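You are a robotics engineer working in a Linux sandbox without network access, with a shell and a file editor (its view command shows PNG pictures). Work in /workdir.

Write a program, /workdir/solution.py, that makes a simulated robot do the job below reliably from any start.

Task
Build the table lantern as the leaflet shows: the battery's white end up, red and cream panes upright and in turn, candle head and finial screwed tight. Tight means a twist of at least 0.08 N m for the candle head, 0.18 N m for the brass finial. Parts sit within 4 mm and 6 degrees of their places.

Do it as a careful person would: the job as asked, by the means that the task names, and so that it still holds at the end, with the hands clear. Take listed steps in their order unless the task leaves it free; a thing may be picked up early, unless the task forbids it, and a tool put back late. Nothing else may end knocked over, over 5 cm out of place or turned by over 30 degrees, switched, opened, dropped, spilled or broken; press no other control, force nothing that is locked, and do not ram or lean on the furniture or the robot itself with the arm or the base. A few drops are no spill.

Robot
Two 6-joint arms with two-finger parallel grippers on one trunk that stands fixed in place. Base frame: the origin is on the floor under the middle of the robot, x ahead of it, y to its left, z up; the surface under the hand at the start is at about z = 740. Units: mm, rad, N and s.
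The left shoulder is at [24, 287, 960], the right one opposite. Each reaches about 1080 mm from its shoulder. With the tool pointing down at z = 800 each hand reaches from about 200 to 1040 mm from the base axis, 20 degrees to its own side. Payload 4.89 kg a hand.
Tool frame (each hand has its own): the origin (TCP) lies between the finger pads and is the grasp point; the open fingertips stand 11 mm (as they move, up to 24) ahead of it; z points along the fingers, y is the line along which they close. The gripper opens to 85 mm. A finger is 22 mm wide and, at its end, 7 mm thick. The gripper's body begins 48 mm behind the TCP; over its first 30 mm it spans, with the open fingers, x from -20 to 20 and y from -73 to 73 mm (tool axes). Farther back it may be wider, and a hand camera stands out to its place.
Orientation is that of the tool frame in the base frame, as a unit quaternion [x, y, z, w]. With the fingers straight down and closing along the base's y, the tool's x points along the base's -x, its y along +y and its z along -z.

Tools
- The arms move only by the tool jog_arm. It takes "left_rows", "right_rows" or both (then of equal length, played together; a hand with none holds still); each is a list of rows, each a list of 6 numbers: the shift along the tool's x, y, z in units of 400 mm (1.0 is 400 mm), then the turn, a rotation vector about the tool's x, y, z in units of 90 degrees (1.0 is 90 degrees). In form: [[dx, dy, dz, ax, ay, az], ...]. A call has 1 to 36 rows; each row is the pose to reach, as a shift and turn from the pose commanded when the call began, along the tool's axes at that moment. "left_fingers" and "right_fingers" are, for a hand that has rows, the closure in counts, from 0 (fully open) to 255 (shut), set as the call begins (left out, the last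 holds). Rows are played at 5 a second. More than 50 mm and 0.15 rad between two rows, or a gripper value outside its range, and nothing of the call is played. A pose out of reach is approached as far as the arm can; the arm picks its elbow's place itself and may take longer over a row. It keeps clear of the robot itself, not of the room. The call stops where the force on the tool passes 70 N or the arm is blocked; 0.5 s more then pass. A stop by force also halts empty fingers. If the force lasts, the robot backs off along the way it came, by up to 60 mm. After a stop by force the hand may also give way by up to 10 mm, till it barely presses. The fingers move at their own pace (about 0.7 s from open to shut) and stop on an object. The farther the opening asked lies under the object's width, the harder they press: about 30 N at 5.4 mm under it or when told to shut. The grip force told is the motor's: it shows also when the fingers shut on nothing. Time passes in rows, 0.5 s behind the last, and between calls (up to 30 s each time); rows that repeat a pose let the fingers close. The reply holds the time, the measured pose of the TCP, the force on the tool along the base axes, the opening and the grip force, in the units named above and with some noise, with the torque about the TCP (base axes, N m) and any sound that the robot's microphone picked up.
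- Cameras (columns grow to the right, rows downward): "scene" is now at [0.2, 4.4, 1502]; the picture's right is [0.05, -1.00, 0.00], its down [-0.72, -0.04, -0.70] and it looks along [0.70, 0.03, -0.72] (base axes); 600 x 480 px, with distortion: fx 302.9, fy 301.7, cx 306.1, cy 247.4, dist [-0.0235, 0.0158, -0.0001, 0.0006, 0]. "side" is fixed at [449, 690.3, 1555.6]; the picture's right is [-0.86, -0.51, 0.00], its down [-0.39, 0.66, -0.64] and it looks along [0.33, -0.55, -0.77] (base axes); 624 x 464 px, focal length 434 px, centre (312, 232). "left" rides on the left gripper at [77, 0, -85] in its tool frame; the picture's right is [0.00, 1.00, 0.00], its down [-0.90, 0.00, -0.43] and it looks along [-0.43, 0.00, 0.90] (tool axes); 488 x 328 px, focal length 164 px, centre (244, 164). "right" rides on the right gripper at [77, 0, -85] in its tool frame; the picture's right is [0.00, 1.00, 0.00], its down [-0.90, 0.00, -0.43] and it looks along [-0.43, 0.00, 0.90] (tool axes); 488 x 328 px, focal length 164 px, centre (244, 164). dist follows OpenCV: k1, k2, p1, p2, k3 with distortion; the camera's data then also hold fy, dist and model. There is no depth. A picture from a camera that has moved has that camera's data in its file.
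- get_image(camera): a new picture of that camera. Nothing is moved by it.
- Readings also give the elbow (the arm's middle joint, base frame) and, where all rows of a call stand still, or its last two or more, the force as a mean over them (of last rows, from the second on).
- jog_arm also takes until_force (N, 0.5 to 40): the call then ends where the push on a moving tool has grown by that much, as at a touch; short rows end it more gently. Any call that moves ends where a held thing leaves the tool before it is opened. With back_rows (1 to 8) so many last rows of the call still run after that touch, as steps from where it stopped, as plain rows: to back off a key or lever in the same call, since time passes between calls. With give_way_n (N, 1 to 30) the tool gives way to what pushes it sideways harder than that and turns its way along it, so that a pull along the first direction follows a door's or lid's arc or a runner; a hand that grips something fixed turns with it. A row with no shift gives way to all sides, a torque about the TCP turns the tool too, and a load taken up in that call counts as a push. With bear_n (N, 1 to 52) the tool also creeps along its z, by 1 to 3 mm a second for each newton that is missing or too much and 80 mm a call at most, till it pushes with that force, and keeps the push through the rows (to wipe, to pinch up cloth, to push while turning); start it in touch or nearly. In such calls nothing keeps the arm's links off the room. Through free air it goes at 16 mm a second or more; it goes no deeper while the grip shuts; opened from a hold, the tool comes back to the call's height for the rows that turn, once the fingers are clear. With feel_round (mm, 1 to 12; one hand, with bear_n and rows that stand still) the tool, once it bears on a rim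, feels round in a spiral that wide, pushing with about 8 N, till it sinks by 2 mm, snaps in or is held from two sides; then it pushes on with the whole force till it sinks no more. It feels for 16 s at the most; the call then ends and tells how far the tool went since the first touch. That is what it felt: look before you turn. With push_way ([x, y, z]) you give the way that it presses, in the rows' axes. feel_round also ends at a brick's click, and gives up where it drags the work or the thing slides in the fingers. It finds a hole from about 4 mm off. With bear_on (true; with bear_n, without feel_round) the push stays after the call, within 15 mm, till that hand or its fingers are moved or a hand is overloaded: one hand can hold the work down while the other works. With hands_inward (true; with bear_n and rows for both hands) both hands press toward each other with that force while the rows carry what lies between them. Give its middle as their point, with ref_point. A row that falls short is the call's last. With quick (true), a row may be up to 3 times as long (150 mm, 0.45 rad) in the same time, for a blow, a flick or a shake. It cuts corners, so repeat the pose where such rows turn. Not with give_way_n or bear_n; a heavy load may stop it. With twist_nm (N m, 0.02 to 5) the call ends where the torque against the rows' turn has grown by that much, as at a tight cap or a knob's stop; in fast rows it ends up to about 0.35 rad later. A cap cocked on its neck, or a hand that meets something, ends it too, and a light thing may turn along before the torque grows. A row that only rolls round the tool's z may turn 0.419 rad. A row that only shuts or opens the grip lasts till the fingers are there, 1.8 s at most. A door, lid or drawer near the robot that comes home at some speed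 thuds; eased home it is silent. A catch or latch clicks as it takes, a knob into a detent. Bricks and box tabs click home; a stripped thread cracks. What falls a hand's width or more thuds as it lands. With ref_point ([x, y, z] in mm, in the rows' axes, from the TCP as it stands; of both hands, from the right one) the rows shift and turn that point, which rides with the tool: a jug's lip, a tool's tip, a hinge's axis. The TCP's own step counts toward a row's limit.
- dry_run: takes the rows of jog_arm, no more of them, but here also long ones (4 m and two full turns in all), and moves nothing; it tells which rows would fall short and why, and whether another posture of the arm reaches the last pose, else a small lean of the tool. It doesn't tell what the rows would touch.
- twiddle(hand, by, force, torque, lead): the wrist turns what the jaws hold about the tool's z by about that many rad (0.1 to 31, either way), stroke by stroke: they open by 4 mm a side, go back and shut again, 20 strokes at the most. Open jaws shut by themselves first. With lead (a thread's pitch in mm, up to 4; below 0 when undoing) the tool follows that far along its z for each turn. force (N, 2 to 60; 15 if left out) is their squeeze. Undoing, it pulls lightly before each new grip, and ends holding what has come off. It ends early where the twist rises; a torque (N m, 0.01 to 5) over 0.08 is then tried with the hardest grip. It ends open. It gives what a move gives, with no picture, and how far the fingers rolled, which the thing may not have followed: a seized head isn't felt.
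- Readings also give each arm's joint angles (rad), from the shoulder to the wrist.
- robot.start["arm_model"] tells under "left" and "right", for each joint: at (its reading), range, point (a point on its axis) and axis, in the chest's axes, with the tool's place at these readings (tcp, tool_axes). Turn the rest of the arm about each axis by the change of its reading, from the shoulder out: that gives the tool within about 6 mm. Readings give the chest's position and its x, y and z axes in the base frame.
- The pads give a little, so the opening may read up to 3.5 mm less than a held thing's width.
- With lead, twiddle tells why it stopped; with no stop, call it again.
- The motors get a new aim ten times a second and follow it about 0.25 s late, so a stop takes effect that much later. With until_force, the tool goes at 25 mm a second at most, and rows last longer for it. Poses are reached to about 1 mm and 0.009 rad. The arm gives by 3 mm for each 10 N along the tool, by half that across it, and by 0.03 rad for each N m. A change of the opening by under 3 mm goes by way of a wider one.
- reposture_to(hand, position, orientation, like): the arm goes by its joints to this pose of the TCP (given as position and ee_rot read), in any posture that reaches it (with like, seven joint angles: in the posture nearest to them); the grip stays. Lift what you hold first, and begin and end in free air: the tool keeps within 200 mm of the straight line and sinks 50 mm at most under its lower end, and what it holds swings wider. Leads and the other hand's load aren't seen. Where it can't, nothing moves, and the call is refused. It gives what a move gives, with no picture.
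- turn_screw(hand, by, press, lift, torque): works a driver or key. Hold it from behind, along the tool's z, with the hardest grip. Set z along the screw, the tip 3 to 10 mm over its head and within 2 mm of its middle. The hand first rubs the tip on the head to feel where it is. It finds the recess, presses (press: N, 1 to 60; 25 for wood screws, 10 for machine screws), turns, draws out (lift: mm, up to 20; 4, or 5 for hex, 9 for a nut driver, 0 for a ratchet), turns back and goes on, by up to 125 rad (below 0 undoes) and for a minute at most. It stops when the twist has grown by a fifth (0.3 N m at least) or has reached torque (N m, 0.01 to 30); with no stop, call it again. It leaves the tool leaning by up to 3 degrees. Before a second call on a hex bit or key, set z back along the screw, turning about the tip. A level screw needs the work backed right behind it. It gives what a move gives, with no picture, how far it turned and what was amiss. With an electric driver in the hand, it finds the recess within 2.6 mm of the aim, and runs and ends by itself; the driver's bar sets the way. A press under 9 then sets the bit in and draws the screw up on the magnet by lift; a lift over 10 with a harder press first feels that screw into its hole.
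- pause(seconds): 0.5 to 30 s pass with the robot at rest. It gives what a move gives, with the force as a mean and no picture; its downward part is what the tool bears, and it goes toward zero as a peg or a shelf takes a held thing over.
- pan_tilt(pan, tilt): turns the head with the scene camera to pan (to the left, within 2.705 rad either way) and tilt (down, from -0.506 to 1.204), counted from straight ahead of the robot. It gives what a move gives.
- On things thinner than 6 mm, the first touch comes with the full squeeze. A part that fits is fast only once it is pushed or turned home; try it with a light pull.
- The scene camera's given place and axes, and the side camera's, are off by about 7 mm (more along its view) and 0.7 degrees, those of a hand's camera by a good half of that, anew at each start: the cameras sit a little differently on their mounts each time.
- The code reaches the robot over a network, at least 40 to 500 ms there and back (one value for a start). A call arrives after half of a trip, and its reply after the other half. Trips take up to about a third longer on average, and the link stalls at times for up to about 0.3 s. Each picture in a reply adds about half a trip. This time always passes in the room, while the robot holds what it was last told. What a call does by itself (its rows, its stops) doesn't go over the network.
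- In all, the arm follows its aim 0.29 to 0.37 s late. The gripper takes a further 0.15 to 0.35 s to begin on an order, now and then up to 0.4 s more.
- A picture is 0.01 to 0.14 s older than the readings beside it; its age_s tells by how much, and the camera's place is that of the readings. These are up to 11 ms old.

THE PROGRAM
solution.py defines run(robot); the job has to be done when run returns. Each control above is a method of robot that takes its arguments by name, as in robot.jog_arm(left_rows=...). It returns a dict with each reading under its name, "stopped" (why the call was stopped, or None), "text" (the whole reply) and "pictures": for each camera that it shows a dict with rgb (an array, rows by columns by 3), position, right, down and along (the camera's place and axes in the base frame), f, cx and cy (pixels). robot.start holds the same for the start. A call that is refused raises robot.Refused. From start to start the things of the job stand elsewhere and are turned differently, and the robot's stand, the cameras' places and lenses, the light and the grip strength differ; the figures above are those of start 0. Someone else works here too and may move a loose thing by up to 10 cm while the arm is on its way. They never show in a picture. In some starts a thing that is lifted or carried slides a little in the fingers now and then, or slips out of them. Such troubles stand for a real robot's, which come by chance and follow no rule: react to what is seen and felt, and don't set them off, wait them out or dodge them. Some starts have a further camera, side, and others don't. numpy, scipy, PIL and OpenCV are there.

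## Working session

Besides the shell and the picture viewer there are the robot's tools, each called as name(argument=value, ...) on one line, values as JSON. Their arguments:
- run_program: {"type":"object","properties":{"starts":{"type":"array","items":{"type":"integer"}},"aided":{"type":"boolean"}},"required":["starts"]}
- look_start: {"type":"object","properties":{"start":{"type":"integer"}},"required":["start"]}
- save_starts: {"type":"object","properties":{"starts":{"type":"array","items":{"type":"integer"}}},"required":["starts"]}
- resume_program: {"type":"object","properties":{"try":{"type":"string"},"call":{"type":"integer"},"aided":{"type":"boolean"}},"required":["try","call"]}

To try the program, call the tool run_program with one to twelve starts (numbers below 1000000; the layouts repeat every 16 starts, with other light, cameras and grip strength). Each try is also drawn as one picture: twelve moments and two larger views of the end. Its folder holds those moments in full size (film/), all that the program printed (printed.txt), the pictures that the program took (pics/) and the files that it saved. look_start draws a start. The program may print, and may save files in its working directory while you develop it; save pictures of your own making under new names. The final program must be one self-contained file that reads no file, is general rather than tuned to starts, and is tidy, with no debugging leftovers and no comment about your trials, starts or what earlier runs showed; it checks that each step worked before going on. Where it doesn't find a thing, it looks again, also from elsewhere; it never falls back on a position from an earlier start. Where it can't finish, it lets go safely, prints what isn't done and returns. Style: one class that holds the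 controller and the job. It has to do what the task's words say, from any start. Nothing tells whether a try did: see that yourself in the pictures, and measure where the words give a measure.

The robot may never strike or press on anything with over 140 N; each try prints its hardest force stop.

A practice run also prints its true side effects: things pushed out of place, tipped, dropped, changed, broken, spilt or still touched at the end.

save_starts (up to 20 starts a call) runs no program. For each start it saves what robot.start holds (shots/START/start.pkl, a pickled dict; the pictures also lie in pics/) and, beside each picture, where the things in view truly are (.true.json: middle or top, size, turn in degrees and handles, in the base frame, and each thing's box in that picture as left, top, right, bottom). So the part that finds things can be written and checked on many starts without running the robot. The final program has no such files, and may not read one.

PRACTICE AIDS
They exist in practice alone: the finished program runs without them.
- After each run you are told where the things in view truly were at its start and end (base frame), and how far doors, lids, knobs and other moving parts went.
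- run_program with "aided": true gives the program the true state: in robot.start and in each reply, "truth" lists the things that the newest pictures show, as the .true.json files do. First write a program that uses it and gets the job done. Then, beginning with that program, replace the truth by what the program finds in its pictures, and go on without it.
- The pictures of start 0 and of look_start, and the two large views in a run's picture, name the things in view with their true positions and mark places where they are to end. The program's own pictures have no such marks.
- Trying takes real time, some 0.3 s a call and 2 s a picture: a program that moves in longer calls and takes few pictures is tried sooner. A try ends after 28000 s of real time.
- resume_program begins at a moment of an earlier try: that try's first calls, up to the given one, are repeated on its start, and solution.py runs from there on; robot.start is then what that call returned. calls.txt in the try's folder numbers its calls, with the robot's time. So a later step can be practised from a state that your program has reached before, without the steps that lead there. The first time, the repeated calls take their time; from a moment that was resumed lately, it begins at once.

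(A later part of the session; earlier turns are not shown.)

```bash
        heading = posture(hand, base.pose @ downward()).heading
        for yaw, height, tilt in ((0, 230, 0), (-75, 200, 0), (-155, 190, 0), (-90, 110, 0), (-50, 120, 30),
                                  (0, 95, 0), (50, 120, 30), (85, 110, 0), (160, 130, 0), (80, 220, 0)):
            poses = (self.viewpoint(hand, base.pose[:3, 3] + (0, 0, 10), height + more, heading + yaw,
                                    tilt + lean) for lean in (0, 15, 30) for more in (0, 40, 80))
            pose = next((pose for pose in poses if pose is not None), None)
            if pose is not None:
                view, before = self.look_from(hand, pose), base.pose[:3, 3]
                self.track(base, view, 4)
                views = views + [view] if np.linalg.norm(base.pose[:3, 3] - before) < 20 else [view]
        return views

    def calibrate_camera(self, hand):
        """Corrects a hand camera's mounting errors. Tells whether it had views from all round."""
        base, lens = self.parts["base"], self.lenses[hand]
        for _ in range(3):
            views, error, solids = self.view_base(hand), lens.error, self.obstacles(base)
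            if len(views) < 3:
                return False
            pose = calibrate(MODELS["base"], base.pose, views, solids)
            fits = [fit_pose(MODELS["base"], pose, [view], freedom(0.3, 0.3), solids, search=False)
                    for view in views]
            self.note("calibrated", hand, len(views), lens.error * (1, 1, 1, 1e3, 1e3, 1e3, 100), np.array([fit.support for fit in fits]))  # dev
            if min(fit.support for fit in fits) > 0.6:
                self.set_pose(base, pose)
                return len(views) > 8
            lens.error = error
            self.relocate(base)
        return False

    def sort_panes(self):
        """The panes in the order in which they are set in: the three red ones, then the cream ones."""
        rack = self.parts["pane rack"]
        self.relocate(rack)
        hand = self.nearer_hand(rack.pose[:3, 3])
        views = [self.look_from(hand, shift(*carry(rack.pose, (0, side, 0))[:2], SAFE_HEIGHT) @ downward())
                 for side in (0, -70, 70)]
        self.track_members(rack, views[0])

        def redness(pane):
            face, values = carry(pane.pose, sheet((-22, -8, 8, 22), range(35, 120, 10))), []
            for view in views:
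                eye, pixels = camera_of(view)[:3, 3], project(view, face)
                covered = np.any([hidden(face, eye, planes, 2) for planes in self.obstacles(pane)], axis=0)
                slant = np.abs(unit(face - eye) @ pane.pose[:3, 1])
                shown = in_picture(view, pixels) & ~covered & ~behind_gripper(view, face, 3) & (slant > 0.15)
                values += list(sample(colour_maps(view)["red"], pixels[None])[0, shown])
            self.note("  redness", len(values), np.mean(values or [0.3]))  # dev
            return np.mean(values or [0.3])

        panes = self.members(rack)
        red = np.argsort(np.argsort([-redness(pane) for pane in panes])) < 3
        return [panes[k] for k in np.argsort(~red, kind="stable")]

    # ------------------------------------------------------------ picking up

    def comfort(self, hand, pose, opening, solids, rise):
        """What a pose costs in reach, wrist roll and room, with a rise above it; inf if barred."""
        stance, raised = posture(hand, pose), posture(hand, shift(z=rise) @ pose)
        spare = min(stance.spare, raised.spare)
        if spare < 0 or abs(stance.roll) > 168 or lean_of(pose) < 100:
            return np.inf
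        room = self.room(hand, pose, opening, solids)
        return np.inf if room < 1.5 else (max(0, 25 - spare) + 3 * max(0, 15 - room)
                                          + abs(stance.roll) / 30)

    def grasps(self, kind, pose):
        """The ways to pinch a part in this pose; tool is the tool's pose in the part's frame."""
        rule = GRIPS[kind]
        if standing(pose):
            for height, tilt, yaw in itertools.product(rule.heights, rule.tilts, rule.yaws):
                cost = tilt + 2.5 * (height - rule.heights[0]) + 8 * (kind == "post" and yaw % 180 != 90)
                tool = shift(z=height) @ downward(yaw, tilt) @ shift(z=12 - fingertips(rule.width))
                yield Record(tool=tool, pinch=UP * height, width=rule.width, slack=3,
                             opening=rule.width + rule.spare, cost=cost)
            return
        height, width, spare = rule.toppled
        across = pose[:3, 0] if kind == "pane" else unit(np.cross(UP, pose[:3, 2]))
        ways = ring(12, 1, 0) @ pose[:3, :3].T if kind != "pane" and pose[2, 2] < -0.9 else (across, -across)
        for way, tilt in itertools.product(ways, (0, 15, 30, 45, 58, -15, -30, -45, -58)):
            tool, down = shift(*carry(pose, UP * height)), unit(way * way[2] - UP)
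            tool[:3, :3] = np.c_[np.cross(way, down), way, down]
            tool = tool @ turn("y", -tilt) @ shift(z=12 - fingertips(width))
            lowest = carry(tool, np.concatenate(hand_solids(width)[:2]))[:, 2].min()
            tool = inverse(pose) @ shift(z=max(0.0, TABLE - 0.3 - lowest)) @ tool
            yield Record(tool=tool, pinch=UP * height, width=width, slack=10, opening=width + spare,
                         cost=0.5 * abs(tilt) + 12 * (tilt < 0))

    def plan_grasp(self, part, starts, goals, rise):
        """The best grasp that takes the part from one of the starts to one of the goals, or None."""
        solids, known, best = self.obstacles(part), {}, Record(cost=np.inf)

        def costs(hand, grasp, poses, rise):
            for tool in np.reshape(poses, (-1, 4, 4)) @ grasp.tool:
                key = hand, (tool.round(2) + 0.0).tobytes()
                if key not in known:
                    known[key] = self.comfort(hand, tool, grasp.opening, solids, rise)
                yield known[key]

        grasps = list(self.grasps(part.kind, starts[0])) if starts else []
        for hand, grasp in itertools.product(HANDS, grasps):
            if grasp.cost < best.cost:
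                taking = list(costs(hand, grasp, starts, GRIPS[part.kind].lift + 5))
                cost = grasp.cost + min(taking)
                if cost < best.cost:
                    cost += min(costs(hand, grasp, goals, rise), default=np.inf)
                if cost < best.cost:
                    best = Record(**{**vars(grasp), "cost": cost}, hand=hand, start=starts[np.argmin(taking)])
        self.note("plan", part.kind, len(starts), len(goals), best.cost < np.inf and (best.hand, P(best.tool), P(best.start @ best.tool), round(best.cost)))  # dev
        return best if best.cost < np.inf else None

    def headroom(self, part, grasp):
        """How far above the grasp the fingers are clear of the part."""
        return carry(part.pose, MODELS[part.kind].skin)[:, 2].max() + 26 - carry(part.pose, grasp.pinch)[2]

    def sight(self, part, view, spread):
        """Checks that the view shows the part where the hand is going, and measures it."""
        before = part.pose[:3, 3]
        if not self.track(part.frame or part, view, spread):
            raise RuntimeError(f"the {part.kind} is not where it was")
        if part.frame:
            self.track_members(part.frame, view)
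        if np.linalg.norm(part.pose[:3, 3] - before) > 15:
            raise RuntimeError(f"the {part.kind} has moved")

    def approach(self, part, grasp):
        """Brings the open jaws over a part, measuring it on the way."""
        hand, above, solids = grasp.hand, self.headroom(part, grasp), self.obstacles()

        def over(height):
            return self.reachable(hand, shift(z=height) @ part.pose @ grasp.tool)

        near = max(above + np.arange(0, 200, 15),
                   key=lambda height: min(self.room(hand, over(height), 85, solids), 8))
        high = max(near + 20, SAFE_HEIGHT - over(0)[2, 3])
        self.sight(part, self.look_from(hand, over(high)), 4)
        self.glide(hand, over(near))
        self.sight(part, self.look(hand), 2)

    def pinch(self, part, grasp):
        """Lowers the jaws round a part and shuts them."""
        hand, pose = grasp.hand, part.pose @ grasp.tool
        self.set_jaws(hand, grasp.opening)
        self.settle(hand, self.reachable(hand, shift(z=self.headroom(part, grasp)) @ pose), tolerance=1.0)
        if self.feel(hand, pose, 6, 4) and self.tool(hand)[2, 3] > pose[2, 3] + 3:
            raise RuntimeError(f"the fingers met something at the {part.kind}")
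        self.settle(hand, pose)
        self.set_jaws(hand, 0)
        self.note("  gripped", self.opening(hand), self.readings[hand + "_gripper_force"], self.readings[hand + "_wrist_force"])  # dev
        if not -min(grasp.slack + 1, grasp.width / 2) < self.opening(hand) - grasp.width < grasp.slack:
            raise RuntimeError(f"the {part.kind} was missed")

    def pick(self, part, grasp):
        """Takes a part up. If it slides far in the fingers, it is set back."""
        hand, lift = grasp.hand, GRIPS[part.kind].lift
        self.approach(part, grasp)
        self.pinch(part, grasp)
        pose = inverse(self.tool(hand)) @ part.pose
        pose = shift(y=-carry(pose, grasp.pinch)[1]) @ pose
        self.held = Record(part=part, hand=hand, grasp=grasp, pose=pose, first=pose, width=self.opening(hand))
        frame, part.frame, rest = part.frame, None, part.pose
        self.rise(hand, lift, step=8)
        self.measure_held(self.look(hand))
        if self.slid() > self.headroom(part, grasp) / 4:
            self.lower(hand, lift + 3, 4)
            self.release()
            part.frame = frame
            self.set_pose(part, rest)
            raise RuntimeError(f"the {part.kind} slid in the fingers and was set back")

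    def take(self, part, goals, rise):
        """Takes a part up in a grip with which it can come down on a goal from the rise above it."""
        for _ in range(4):
            ready = standing(part.pose) or part.kind == "pane"
            final = goals if standing(part.pose) else [shift(z=EDGE_GRIP_GAP) @ goal for goal in goals]
            grasp = ready and self.plan_grasp(part, [part.pose], final, rise)
            if grasp:
                return self.pick(part, grasp)
            self.rearrange(part, final, rise)
        raise RuntimeError(f"no hand can take the {part.kind} to its place")

    def rearrange(self, part, final, rise):
        """Stands a part on a free spot or, failing that, lays it so that it can be stood up."""
        shape, spots = MODELS[part.kind], self.free_spots(part, self.nearer_hand(part.pose[:3, 3]))
        goals, grasp = [upright(*spot, yaw) for spot in spots for yaw in range(0, 360, 20)], None
        if part.kind != "pane":
            final, rise = goals, 20
            grasp = self.plan_grasp(part, [part.pose], goals, rise)
        if not grasp:
            flat, solids = lying(shape, part.pose), self.obstacles(part)
            flat = shift(*-middle_of(shape, flat)[:2], -TABLE) @ flat
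            starts = [goal @ flat for goal in goals]
            starts = [pose for pose in starts if clearance(carry(pose, shape.skin), 0, solids) > 12
                      and on_grid(self.table, carry(pose, shape.skin)).min() > 10]
            after = self.plan_grasp(part, starts, final, rise)
            goals = [after.start] if after else []
            grasp = self.plan_grasp(part, [part.pose], goals, 20)
        if not grasp:
            raise RuntimeError(f"no hand can take the {part.kind} as it lies")
        self.pick(part, grasp)
        self.put_down(goals)
        self.search(part)

    def backdrop(self, tool):
        """The share of the held part's lower edges that the camera sees against the bare table."""
        shape = MODELS[self.held.part.kind]
        points = carry(tool @ self.held.pose, shape.skin[shape.skin[:, 2] < 20][::3])
        eye = carry(tool, CAMERA_MOUNT[:3, 3])
        behind = eye + (points - eye) * (eye[2] - TABLE - 1) / np.maximum(eye[2] - points[:, 2:], 1)
        covered = [hidden(behind, eye, planes, 6) for planes in self.obstacles()]
        return np.mean((on_grid(self.table, behind) > 0) & ~np.any(covered, axis=0))

    def measure_held(self, view):
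        """Measures the upright part in the fingers: it may have slid down in them, or swung."""
        held, solids = self.held, self.obstacles()
        shape, pose = MODELS[held.part.kind], view.tool @ held.pose
        if not standing(pose):
            return
        slides = np.arange(-2.25, 36, 0.75)
        scores = [height_support(shape, shift(z=-slide) @ pose, view, solids) + 0.12 * (abs(slide) < 2)
                  for slide in slides]
        slide = slides[np.argmax(scores)] * (max(scores) > 0.5)
        pinch, yaw = held.grasp.pinch, 0.4 * bool(shape.period)
        still = freedom(0.25, 0.25, 0.5, 0.12, 0.08, yaw, axes=view.tool)
        swung = freedom(1.5, 0.3, 1.5, 0.3, 3, yaw, axes=view.tool)
        clear = held.grasp.width > 5 and (shape.radius > 50 or self.backdrop(view.tool) > 0.8)
        fits = [fit_pose(shape, shift(z=-slide) @ pose, [view], spread, solids, pinch, spread is swung)
                for spread in ((still, swung) if clear else (still,))]
        fit = fits[int(np.argmax([fit.support - 0.08 * k for k, fit in enumerate(fits)]))]
        change = inverse(view.tool) @ fit.pose  # dev
        self.note("  in hand", slide, round(max(scores), 2), np.array([one.support for one in fits]), "pinch", carry(change, pinch) - carry(held.first, pinch), "foot", change[:3, 3] - held.first[:3, 3], np.degrees(rotvec_of(change @ inverse(held.first))))  # dev
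        if fit.support > 0.4:
            held.pose = inverse(view.tool) @ fit.pose
            self.set_pose(held.part, fit.pose)

    def slid(self):
        """How far the held part has slid in the fingers."""
        held = self.held
        return (carry(held.pose, held.grasp.pinch) - carry(held.first, held.grasp.pinch))[2]

    # ------------------------------------------------------------ setting down

    def like_poses(self, kind, pose):
        return [pose @ turn("z", yaw) for yaw in np.arange(0, 360, MODELS[kind].period or 15)]

    def best_goal(self, goals, rise):
        """Of the goals, the one that suits the hand as it holds the part."""
        held, solids = self.held, self.obstacles()
        self.held = None
        costs = [min(self.comfort(held.hand, pose @ inverse(held.pose), held.grasp.opening, solids, rise), 500)
                 - min(posture(held.hand, pose @ inverse(held.pose)).spare, 0)
                 + abs(wrap(yaw_of(pose @ inverse(held.pose)) - yaw_of(self.aim[held.hand]))) / 60 for pose in goals]
        self.held = held
        return goals[int(np.argmin(costs))]

    def release(self):
        """Opens the jaws and lifts them clear of the part."""
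        held, self.held = self.held, None
        self.set_jaws(held.hand, held.grasp.opening)
        self.rise(held.hand, self.headroom(held.part, held.grasp) + 6)

    def touch_down(self, goals):
        """Lowers the held part until it rests on the table at one of the goals, and gives that."""
        held, goal = self.held, self.best_goal(goals, 20)
        self.travel(held.hand, shift(z=30) @ goal @ inverse(held.pose))
        self.measure_held(self.look(held.hand))
        tool = goal @ inverse(held.pose)
        touched = self.feel(held.hand, shift(z=5) @ tool, 4, 3) or self.lower(held.hand, 40, 3, step=1.2)
        self.note("  put down", touched, P(held.part.pose), self.readings[held.hand + "_wrist_force"])  # dev
        self.set_pose(held.part, resting(MODELS[held.part.kind], held.part.pose))
        return goal

    def put_down(self, goals):
        part = self.held.part
        self.touch_down(goals)
        rest = part.pose
        self.release()
        self.set_pose(part, rest)

    def regrip(self):
        """Rests the held pane on the table between loosened jaws, which undoes a slide or a swing."""
        held, hand = self.held, self.held.hand
        spots = self.free_spots(held.part, hand)
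        self.touch_down([upright(*spot, yaw) for spot in spots for yaw in range(0, 360, 30)])
        rest, self.held = held.part.pose, None
        self.set_jaws(hand, held.width + 5)
        self.feel(hand, upright(*rest[:3, 3], yaw_of(rest)) @ held.grasp.tool, 6, 3)
        self.set_jaws(hand, 0)
        held.pose = held.first = inverse(held.grasp.tool)
        self.held = held
        self.rise(hand, 15, step=8)
        view = self.look(hand)
        fit = fit_pose(MODELS["pane"], held.part.pose, [view], freedom(4, 0.2, axes=held.part.pose))
        self.note("  regripped", fit, (inverse(held.part.pose) @ fit.pose)[:3, 3])  # dev
        held.pose = inverse(view.tool) @ fit.pose

    def step_aside(self):
        """Takes the held part beside the base, to where the camera sees both of them well."""
        hand, solids = self.held.hand, self.obstacles()
        places = [self.reachable(hand, shift(*offset) @ self.aim[hand])
                  for radius in (130, 180) for offset in ring(12, radius, 20)]
        places = [pose for pose in places if self.room(hand, pose, self.opening(hand), solids) > 15]

        def merit(pose):
            beside = carry(inverse(pose), self.parts["base"].pose[:3, 3])
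            return self.backdrop(pose) + abs(beside[1]) / 600

        if places:
            self.travel(hand, max(places, key=merit))
            self.take_stock(hand)

    def take_stock(self, hand, spread=2.0):
        """Measures the base and the held part. Tells whether the base is in sight and at its place."""
        view, base = self.look(hand), self.parts["base"]
        before = base.pose[:3, 3]
        shown = self.track(base, view, spread)
        self.measure_held(view)
        return shown and np.linalg.norm(base.pose[:3, 3] - before) < 10

    def set_in(self, seat):
        """Lowers the held part on its seat, trying round about if it meets a rim; gives the seat."""
        base, held = self.parts["base"], self.held
        hand, kind, rule = held.hand, held.part.kind, SEATS[held.part.kind]
        rise, gap = rule.entry - seat[2, 3], EDGE_GRIP_GAP * (held.grasp.width != GRIPS[kind].width)
        goals = self.like_poses(kind, base.pose @ seat @ shift(z=gap))
        seat = inverse(base.pose) @ self.best_goal(goals, rise + 12 - gap) @ shift(z=-gap)

        def tool_over(x, y, height):
            return base.pose @ seat @ shift(x, y, height) @ inverse(held.pose)

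        def height_left():
            return held.part.pose[2, 3] - TABLE - seat[2, 3]

        for attempt, (x, y) in enumerate(PROBES):
            force = rule.force * (1 + attempt / 12)
            if (x, y) == (0, 0):
                if attempt:
                    self.regrip() if held.grasp.width < 5 else self.step_aside()
                for _ in range(3):
                    self.travel(hand, tool_over(0, 0, rise + 32))
                    if self.take_stock(hand):
                        break
            touched = self.feel(hand, tool_over(x, y, rise + 2), 4, 4)
            if not touched:
                self.settle(hand, tool_over(x, y, rise + 2), held.pose[:3, 3])
                first = (inverse(base.pose @ seat) @ held.part.pose)[:3, 3]  # dev
                touched = rise > 20 and self.lower(hand, 9, force, step=1.3)
            if not touched:
                touched = self.lower(hand, height_left() - (gap or -8), force, step=2.5 if rise < 30 else 4)
            self.take_stock(hand, 1)
            self.note("DOWN", kind, attempt, touched, locals().get("first"), (inverse(base.pose @ seat) @ held.part.pose)[:3, 3])  # dev
            if height_left() < rule.short and (touched or kind == "pane"):
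                return seat
            self.rise(hand, max(rise - height_left(), 0) + 8, step=8)
        raise RuntimeError(f"the {kind} does not go into its place")

    def screw(self):
        """Turns the held part until it is tight, and lets it go."""
        held, slid, self.held = self.held, self.slid(), None
        rule, tight = SEATS[held.part.kind], False
        if slid > 2:
            self.set_jaws(held.hand, held.grasp.width + 10)
            self.lower(held.hand, slid, 4)
        for _ in range(5):
            if not tight:
                reply = self.call("twiddle", hand=held.hand, by=25, force=15, torque=rule.twist, lead=rule.lead)
                self.aim[held.hand], tight = self.tool(held.hand), "torque asked for" in reply["text"]
                self.note("  twiddle", self.aim[held.hand][:3, 3] - self.parts["base"].pose[:3, 3])  # dev
        self.set_jaws(held.hand, held.grasp.opening)
        self.rise(held.hand, self.headroom(held.part, held.grasp) + 6)
        if not tight:
            raise RuntimeError(f"the {held.part.kind} does not get tight")

    def seat_of(self, part, seat):
        """The like pose of the seat that the part is in, or None if it isn't there."""
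        shape, base = MODELS[part.kind], self.parts["base"]
        poses = self.like_poses(part.kind, seat) if shape.period else [seat]
        points = shape.skin if shape.period else sheet([0], (0, shape.height))
        return next((pose for pose in poses if np.abs(carry(base.pose @ pose, points)
                                                      - carry(part.pose, points)).max() < 3.5), None)

    def install(self, part, seat):
        """Takes a part to its seat on the base, and checks that it sits there."""
        base, rule = self.parts["base"], SEATS[part.kind]
        if self.held or rule.twist or self.seat_of(part, seat) is None:
            if not self.held:
                self.take(part, self.like_poses(part.kind, base.pose @ seat), rule.entry - seat[2, 3] + 12)
            hand, seat = self.held.hand, self.set_in(seat)
            self.screw() if rule.twist else self.release()
            part.pose, view = base.pose @ seat, self.look(hand)
            part.frame = base
            self.track(base, view, 5 if rule.twist else 2)
            part.frame = None
            fit = fit_pose(MODELS[part.kind], part.pose, [view], freedom(0.7, 0.7, 1, 0.3, 0.3, 1),
                           self.obstacles(part))
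            self.note("SEATED", part.kind, fit, fit.pose[:3, 3] - part.pose[:3, 3])  # dev
            if fit.support < (0.5 if rule.twist else 0.68):
                raise RuntimeError(f"the {part.kind} is not seen in its place")
        part.frame, part.pose = base, base.pose @ self.seat_of(part, seat)

    def square_up(self):
        """Measures the roof against the base, and turns it back if tightening has twisted the posts."""
        base, roof = self.parts["base"], self.parts["roof"]
        seat = inverse(base.pose) @ roof.pose
        for attempt in range(3):
            views = self.circle(base.pose[:3, 3], TABLE + 290, 110)
            lower, upper = (fit_pose(MODELS[part.kind], part.pose, views, freedom(2, 2, yaw=2.5),
                                     [planes for other in self.parts.values() if other is not part
                                      for planes in carried_planes(MODELS[other.kind], other.pose)])
                            for part in (base, roof))
            self.set_pose(base, lower.pose)
            error = inverse(base.pose @ seat) @ upper.pose
            self.note("SQUARE", lower, upper, P(error))  # dev
            if abs(yaw_of(error)) < 2.5 and np.hypot(*error[:2, 3]) < 2.5 or attempt == 2:
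                return abs(yaw_of(error)) < 6 and np.hypot(*error[:2, 3]) < 4
            twisted = Record(kind="roof", pose=upper.pose)
            grasp = self.plan_grasp(roof, [upper.pose], [roof.pose], 5)
            self.travel(grasp.hand, shift(z=70) @ upper.pose @ grasp.tool)
            self.pinch(twisted, grasp)
            self.feel(grasp.hand, roof.pose @ grasp.tool, 12, 1)
            self.set_jaws(grasp.hand, grasp.opening)
            self.rise(grasp.hand, 70)

    # ------------------------------------------------------------ the site

    def move(self, part, place):
        """Stands a part at another place on the table."""
        goals = self.like_poses(part.kind, place)
        if not self.held:
            self.take(part, goals, 20)
        hand = self.held.hand
        self.put_down(goals)
        self.sight(part, self.look(hand), 3)

    def make_site(self):
        """Clears a place that both arms reach well, and stands the base there."""
        base = self.parts["base"]
        needs = {"battery": 125, "candle head": 132, "chimney": 140, "finial": 158, "roof": 210}
        loose = [self.parts[kind] for kind in needs]
        left, right = (away(SHOULDERS[hand]) for hand in HANDS)
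        cost = (1.5 * np.maximum(left - 750, 0) + 0.8 * np.maximum(right - 775, 0)
                + 0.02 * away(base.pose[:3, 3]) + 22 * (away(base.pose[:3, 3]) > 4))
        for part in loose:
            cost += (away(part.pose[:3, 3]) < needs[part.kind]) * (70 if part.kind == "roof" else 25)
        cost += 5 * np.maximum(108 - self.free_table(base, *loose), 0)
        cost += 5 * np.maximum(200 - away(self.parts["crown"].pose[:3, 3]), 0)
        site = GRID.reshape(-1, 3)[cost.argmin()]
        self.note("site", site, cost.min(), on_grid(left, site), on_grid(right, site))  # dev
        for part in loose:
            if np.linalg.norm(part.pose[:2, 3] - site[:2]) < needs[part.kind]:
                room = self.free_table(part) - MODELS[part.kind].radius
                cost = (away(part.pose[:3, 3]) + 8 * np.maximum(45 - room, 0) + 50 * np.maximum(10 - room, 0)
                        + 20 * np.maximum(needs[part.kind] + 20 - away(site), 0)
                        + 5 * np.maximum(np.minimum(left, right) - 800, 0))
                place = upright(*GRID.reshape(-1, 3)[cost.argmin()], yaw_of(part.pose))
                self.note("park", part.kind, place[:3, 3], cost.min())  # dev
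                self.persist(self.move, part, place)
        if np.linalg.norm(base.pose[:2, 3] - site[:2]) > 4:
            toward = site - SHOULDERS["right"]
            self.persist(self.move, base, upright(*site, np.degrees(np.arctan2(toward[1], toward[0]))))

    # ------------------------------------------------------------ mishaps

    def persist(self, step, part, place):
        """Does a step with a part. After a mishap it takes stock and begins the step anew."""
        for attempt in range(ATTEMPTS):
            try:
                if attempt:
                    self.recover(part, [self.parts["base"].pose @ place] if step == self.install else [])
                return step(part, place)
            except RuntimeError as mishap:
                print(f"{mishap}; looking again")
                self.mark(f"mishap {self.calls}")  # dev
        raise RuntimeError(f"the {part.kind} could not be handled")

    def withdraw(self):
        """Opens the empty jaws that are down at the work, and lifts them clear."""
        for hand in HANDS:
            if not self.loaded(hand) and self.opening(hand) < 80:
                self.set_jaws(hand, self.opening(hand) + 14)
            if self.aim[hand][2, 3] < SAFE_HEIGHT + 100:
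                height = max(SAFE_HEIGHT - self.aim[hand][2, 3], 40)
                self.glide(hand, self.reachable(hand, shift(z=height) @ self.aim[hand]), step=15)

    def recover(self, part, seats):
        """Finds out where a part is after a mishap. One that is still held is put down first."""
        if self.held and standing(part.pose) and part.kind != "pane":
            spots = self.free_spots(part, self.held.hand)
            if spots:
                self.put_down([upright(*spot, yaw) for spot in spots for yaw in range(0, 360, 30)])
        self.withdraw()
        if part.frame:
            self.relocate(part.frame)
        elif not self.held:
            self.search(part, seats)

    # ------------------------------------------------------------ the whole job

    def prepare(self):
        for hand in HANDS:
            self.rise(hand, max(1120 - self.aim[hand][2, 3], 0), step=40)
        self.survey()
        for kind in ("base", "leaflet", "post rack", "pane rack", "crown", "roof", "block"):
            self.add(kind)
        rough = [hand for hand in HANDS if not self.calibrate_camera(hand)]
        for kind in ("chimney", "candle head", "finial", "battery"):
            self.add(kind)
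        self.mark("found")  # dev
        self.make_site()
        for hand in rough:
            self.calibrate_camera(hand)
        self.mark("cal")  # dev

    def build(self):
        parts, base = self.parts, self.parts["base"]
        steps = [(parts["battery"], shift(z=32.5)), (parts["candle head"], shift(z=54.3)),
                 (parts["chimney"], shift(z=26))]
        steps += [(parts[f"post {k}"], seat) for k, seat in enumerate(POST_SEATS)]
        for part, seat in steps:
            if part.frame is not base:
                self.persist(self.install, part, seat)
                self.mark(self.name(part))
        self.panes = self.panes or self.sort_panes()
        steps = list(zip(self.panes, PANE_SEATS[::2] + PANE_SEATS[1::2]))
        steps += [(parts["crown"], shift(z=142)), (parts["roof"], shift(z=160)), (parts["finial"], shift(z=206))]
        for part, seat in steps:
            if part.frame is not base:
                self.persist(self.install, part, seat)
                self.mark(self.name(part))
        self.note("square", self.square_up())
        for hand in HANDS:
            self.park(hand)
E
cat > t21.py <<'E'
from dv import *
b=state('023','end'); S=shots('023')
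corner=np.array([535,-380]); b.table=np.minimum(GRID[..., :2] - corner, corner + TABLE_SIZE - GRID[..., :2]).min(axis=-1); b.wall=912
b.parts['block']=Record(kind='block',pose=upright(733,656,740),frame=None)
for name,calls in (('post 0',(306,308,310)),('pane 0',(313,315,317)),('pane 5',(320,322,324)),('chimney',(327,329,331)),('candle head',(336,338,340)),('battery',(345,347,349))):
    part=b.parts[name]; part.pose=np.eye(4)
for name,calls in (('post 0',(306,308,310)),('pane 0',(313,315,317)),('pane 5',(320,322,324)),('chimney',(327,329,331)),('candle head',(336,338,340)),('battery',(345,347,349))):
    if len(sys.argv)>1 and name not in sys.argv[1:]: continue
    part=b.parts[name]
    for cs,reach in ((calls,320),(sorted(S)[-5:],2000)):
        views=[getview(S,c) for c in cs]; t=time.time()
        fits=b.loose_fits(part,views,[],views[1].tool[:3,3],reach)
        print('>>',name,round(time.time()-t,1),fits and (middle_of(MODELS[part.kind],fits[0].pose),P(b.top_end(part,fits[0].pose,views)),round(fits[0].merit,2)))
        if reach<1000 and fits: keep=fits[0].pose
    part.pose=keep
E
python3 t21.py
```

```text
  loose post (632.4,712.4,747.9 y3.3 l90.0) s0.86 n214 0.89
  loose post (805.4,630.5,749.1 y-58.1 l90.0) s0.14 n143 0.26
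>> post 0 9.1 (array([703.37, 716.49, 747.88]), '(774.4,720.5,747.9 y-176.7 l90.0)', np.float64(1.48))
  loose post (631.8,714.0,747.9 y2.6 l90.0) s0.86 n171 0.6
  loose post (713.8,233.4,736.8 y93.8 l88.9) s0.45 n201 0.34
  loose post (691.8,217.8,749.1 y139.0 l90.0) s0.32 n217 0.4
>> post 0 20.2 (array([702.82, 717.14, 747.88]), '(773.8,720.3,747.9 y-177.4 l90.0)', np.float64(1.28))
  loose pane (720.5,239.6,742.0 y-17.4 l90.0) s0.85 n345 0.53
  loose pane (665.5,266.5,742.0 y-30.8 l92.3) s0.93 n367 0.49
  loose pane (642.5,203.8,742.0 y-74.7 l90.0) s0.10 n363 0.39
>> pane 0 3.6 (array([699.89, 318.65, 739.45]), '(734.2,370.8,736.9 y149.2 l87.7)', np.float64(1.27))
  loose pane (733.7,369.6,742.0 y154.6 l90.0) s0.86 n474 0.62
  loose pane (720.7,238.8,737.7 y-174.9 l90.2) s0.86 n454 0.4
  loose pane (636.0,395.1,742.0 y90.3 l90.0) s0.58 n332 0.17
>> pane 0 6.3 (array([699.23, 317.46, 742.  ]), '(733.7,369.6,742.0 y154.6 l90.0)', np.float64(1.29))
  loose pane (720.0,113.0,736.5 y160.9 l88.2) s0.97 n332 0.52
  loose pane (676.1,136.2,742.0 y177.7 l90.0) s0.16 n338 0.16
  loose pane (719.4,184.1,742.0 y-72.6 l90.0) s0.45 n245 0.23
>> pane 5 3.9 (array([720.08, 175.42, 738.46]), '(720.2,237.9,740.5 y-19.1 l91.8)', np.float64(1.34))
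  loose pane (720.6,238.8,737.7 y-172.9 l90.2) s0.86 n454 0.4
  loose pane (748.8,203.9,742.0 y35.8 l90.0) s0.36 n477 0.2
  loose pane (675.8,128.5,742.0 y-33.3 l90.0) s0.28 n475 0.19
>> pane 5 6.1 (array([720.2 , 176.28, 737.44]), '(720.6,238.8,737.7 y-172.9 l90.2)', np.float64(1.14))
  loose chimney (709.0,760.1,839.5 y36.2 l180.0) s0.21 n123 0.11
  loose chimney (659.8,678.0,766.3 y-88.5 l90.0) s0.16 n137 0.12
  loose chimney (642.9,756.1,766.2 y-25.8 l57.1) s0.30 n183 0.14
>> chimney 3.2 (array([684.42, 760.48, 793.18]), '(642.9,756.1,766.2 y-25.8 l57.1)', np.float64(0.4))
  loose chimney (1181.0,-194.9,799.4 y-71.9 l117.9) s0.37 n62 0.26
  loose chimney (686.7,795.2,839.5 y-74.6 l180.0) s0.88 n82 0.23
  loose chimney (1217.3,427.3,781.2 y88.3 l98.7) s0.41 n35 0.4
>> chimney 4.5 (array([686.68, 795.25, 789.75]), '(686.7,795.2,740.0 y105.4 l0.0)', np.float64(1.05))
  loose candle head (815.6,-229.7,756.9 y16.2 l90.0) s0.83 n88 0.33
  loose candle head (782.6,-228.6,741.3 y35.1 l44.9) s0.55 n93 0.51
  loose candle head (792.6,-242.9,788.5 y101.5 l142.5) s0.42 n99 0.28
  loose candle head (749.5,-254.6,768.9 y166.7 l103.6) s0.27 n90 -0.01
  loose candle head (816.0,-244.9,794.5 y-144.1 l135.7) s0.34 n103 0.4
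  loose candle head (801.8,-212.2,731.3 y-77.6 l39.4) s0.40 n91 0.31
>> candle head 2.7 (array([ 784.9 , -238.6 ,  756.85]), '(815.6,-229.7,756.9 y16.2 l90.0)', np.float64(1.06))
  loose candle head (815.2,-229.2,756.9 y15.5 l90.0) s0.85 n71 0.49
  loose candle head (776.6,-220.0,776.5 y-168.5 l124.3) s0.61 n77 0.5
  loose candle head (796.6,-250.3,744.0 y-60.4 l48.8) s0.65 n78 0.46
  loose candle head (752.6,-238.7,756.9 y-172.5 l90.0) s0.43 n53 -0.03
  loose candle head (825.9,-244.3,731.8 y17.7 l44.9) s0.62 n80 0.08
  loose candle head (793.0,-205.8,776.5 y116.7 l124.3) s0.51 n78 0.34
>> candle head 4.1 (array([ 784.4 , -237.71,  756.85]), '(815.2,-229.2,756.9 y15.5 l90.0)', np.float64(1.19))
  loose battery (584.0,179.8,740.0 y-39.9 l0.0) s0.94 n114 0.25
  loose battery (601.4,207.8,746.9 y58.9 l90.0) s0.35 n116 0.15
  loose battery (623.6,193.3,746.9 y18.4 l90.0) s0.39 n115 -0.05
  loose battery (583.9,179.8,788.0 y140.1 l180.0) s0.88 n112 -0.04
  loose battery (572.2,156.1,746.9 y62.5 l90.0) s0.34 n116 0.08
  loose battery (557.5,173.7,746.9 y-170.7 l90.0) s0.35 n114 0.15
>> battery 3.4 (array([583.96, 179.75, 764.  ]), '(584.0,179.8,740.0 y-39.9 l0.0)', np.float64(1.12))
>> battery 1.3 []
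```

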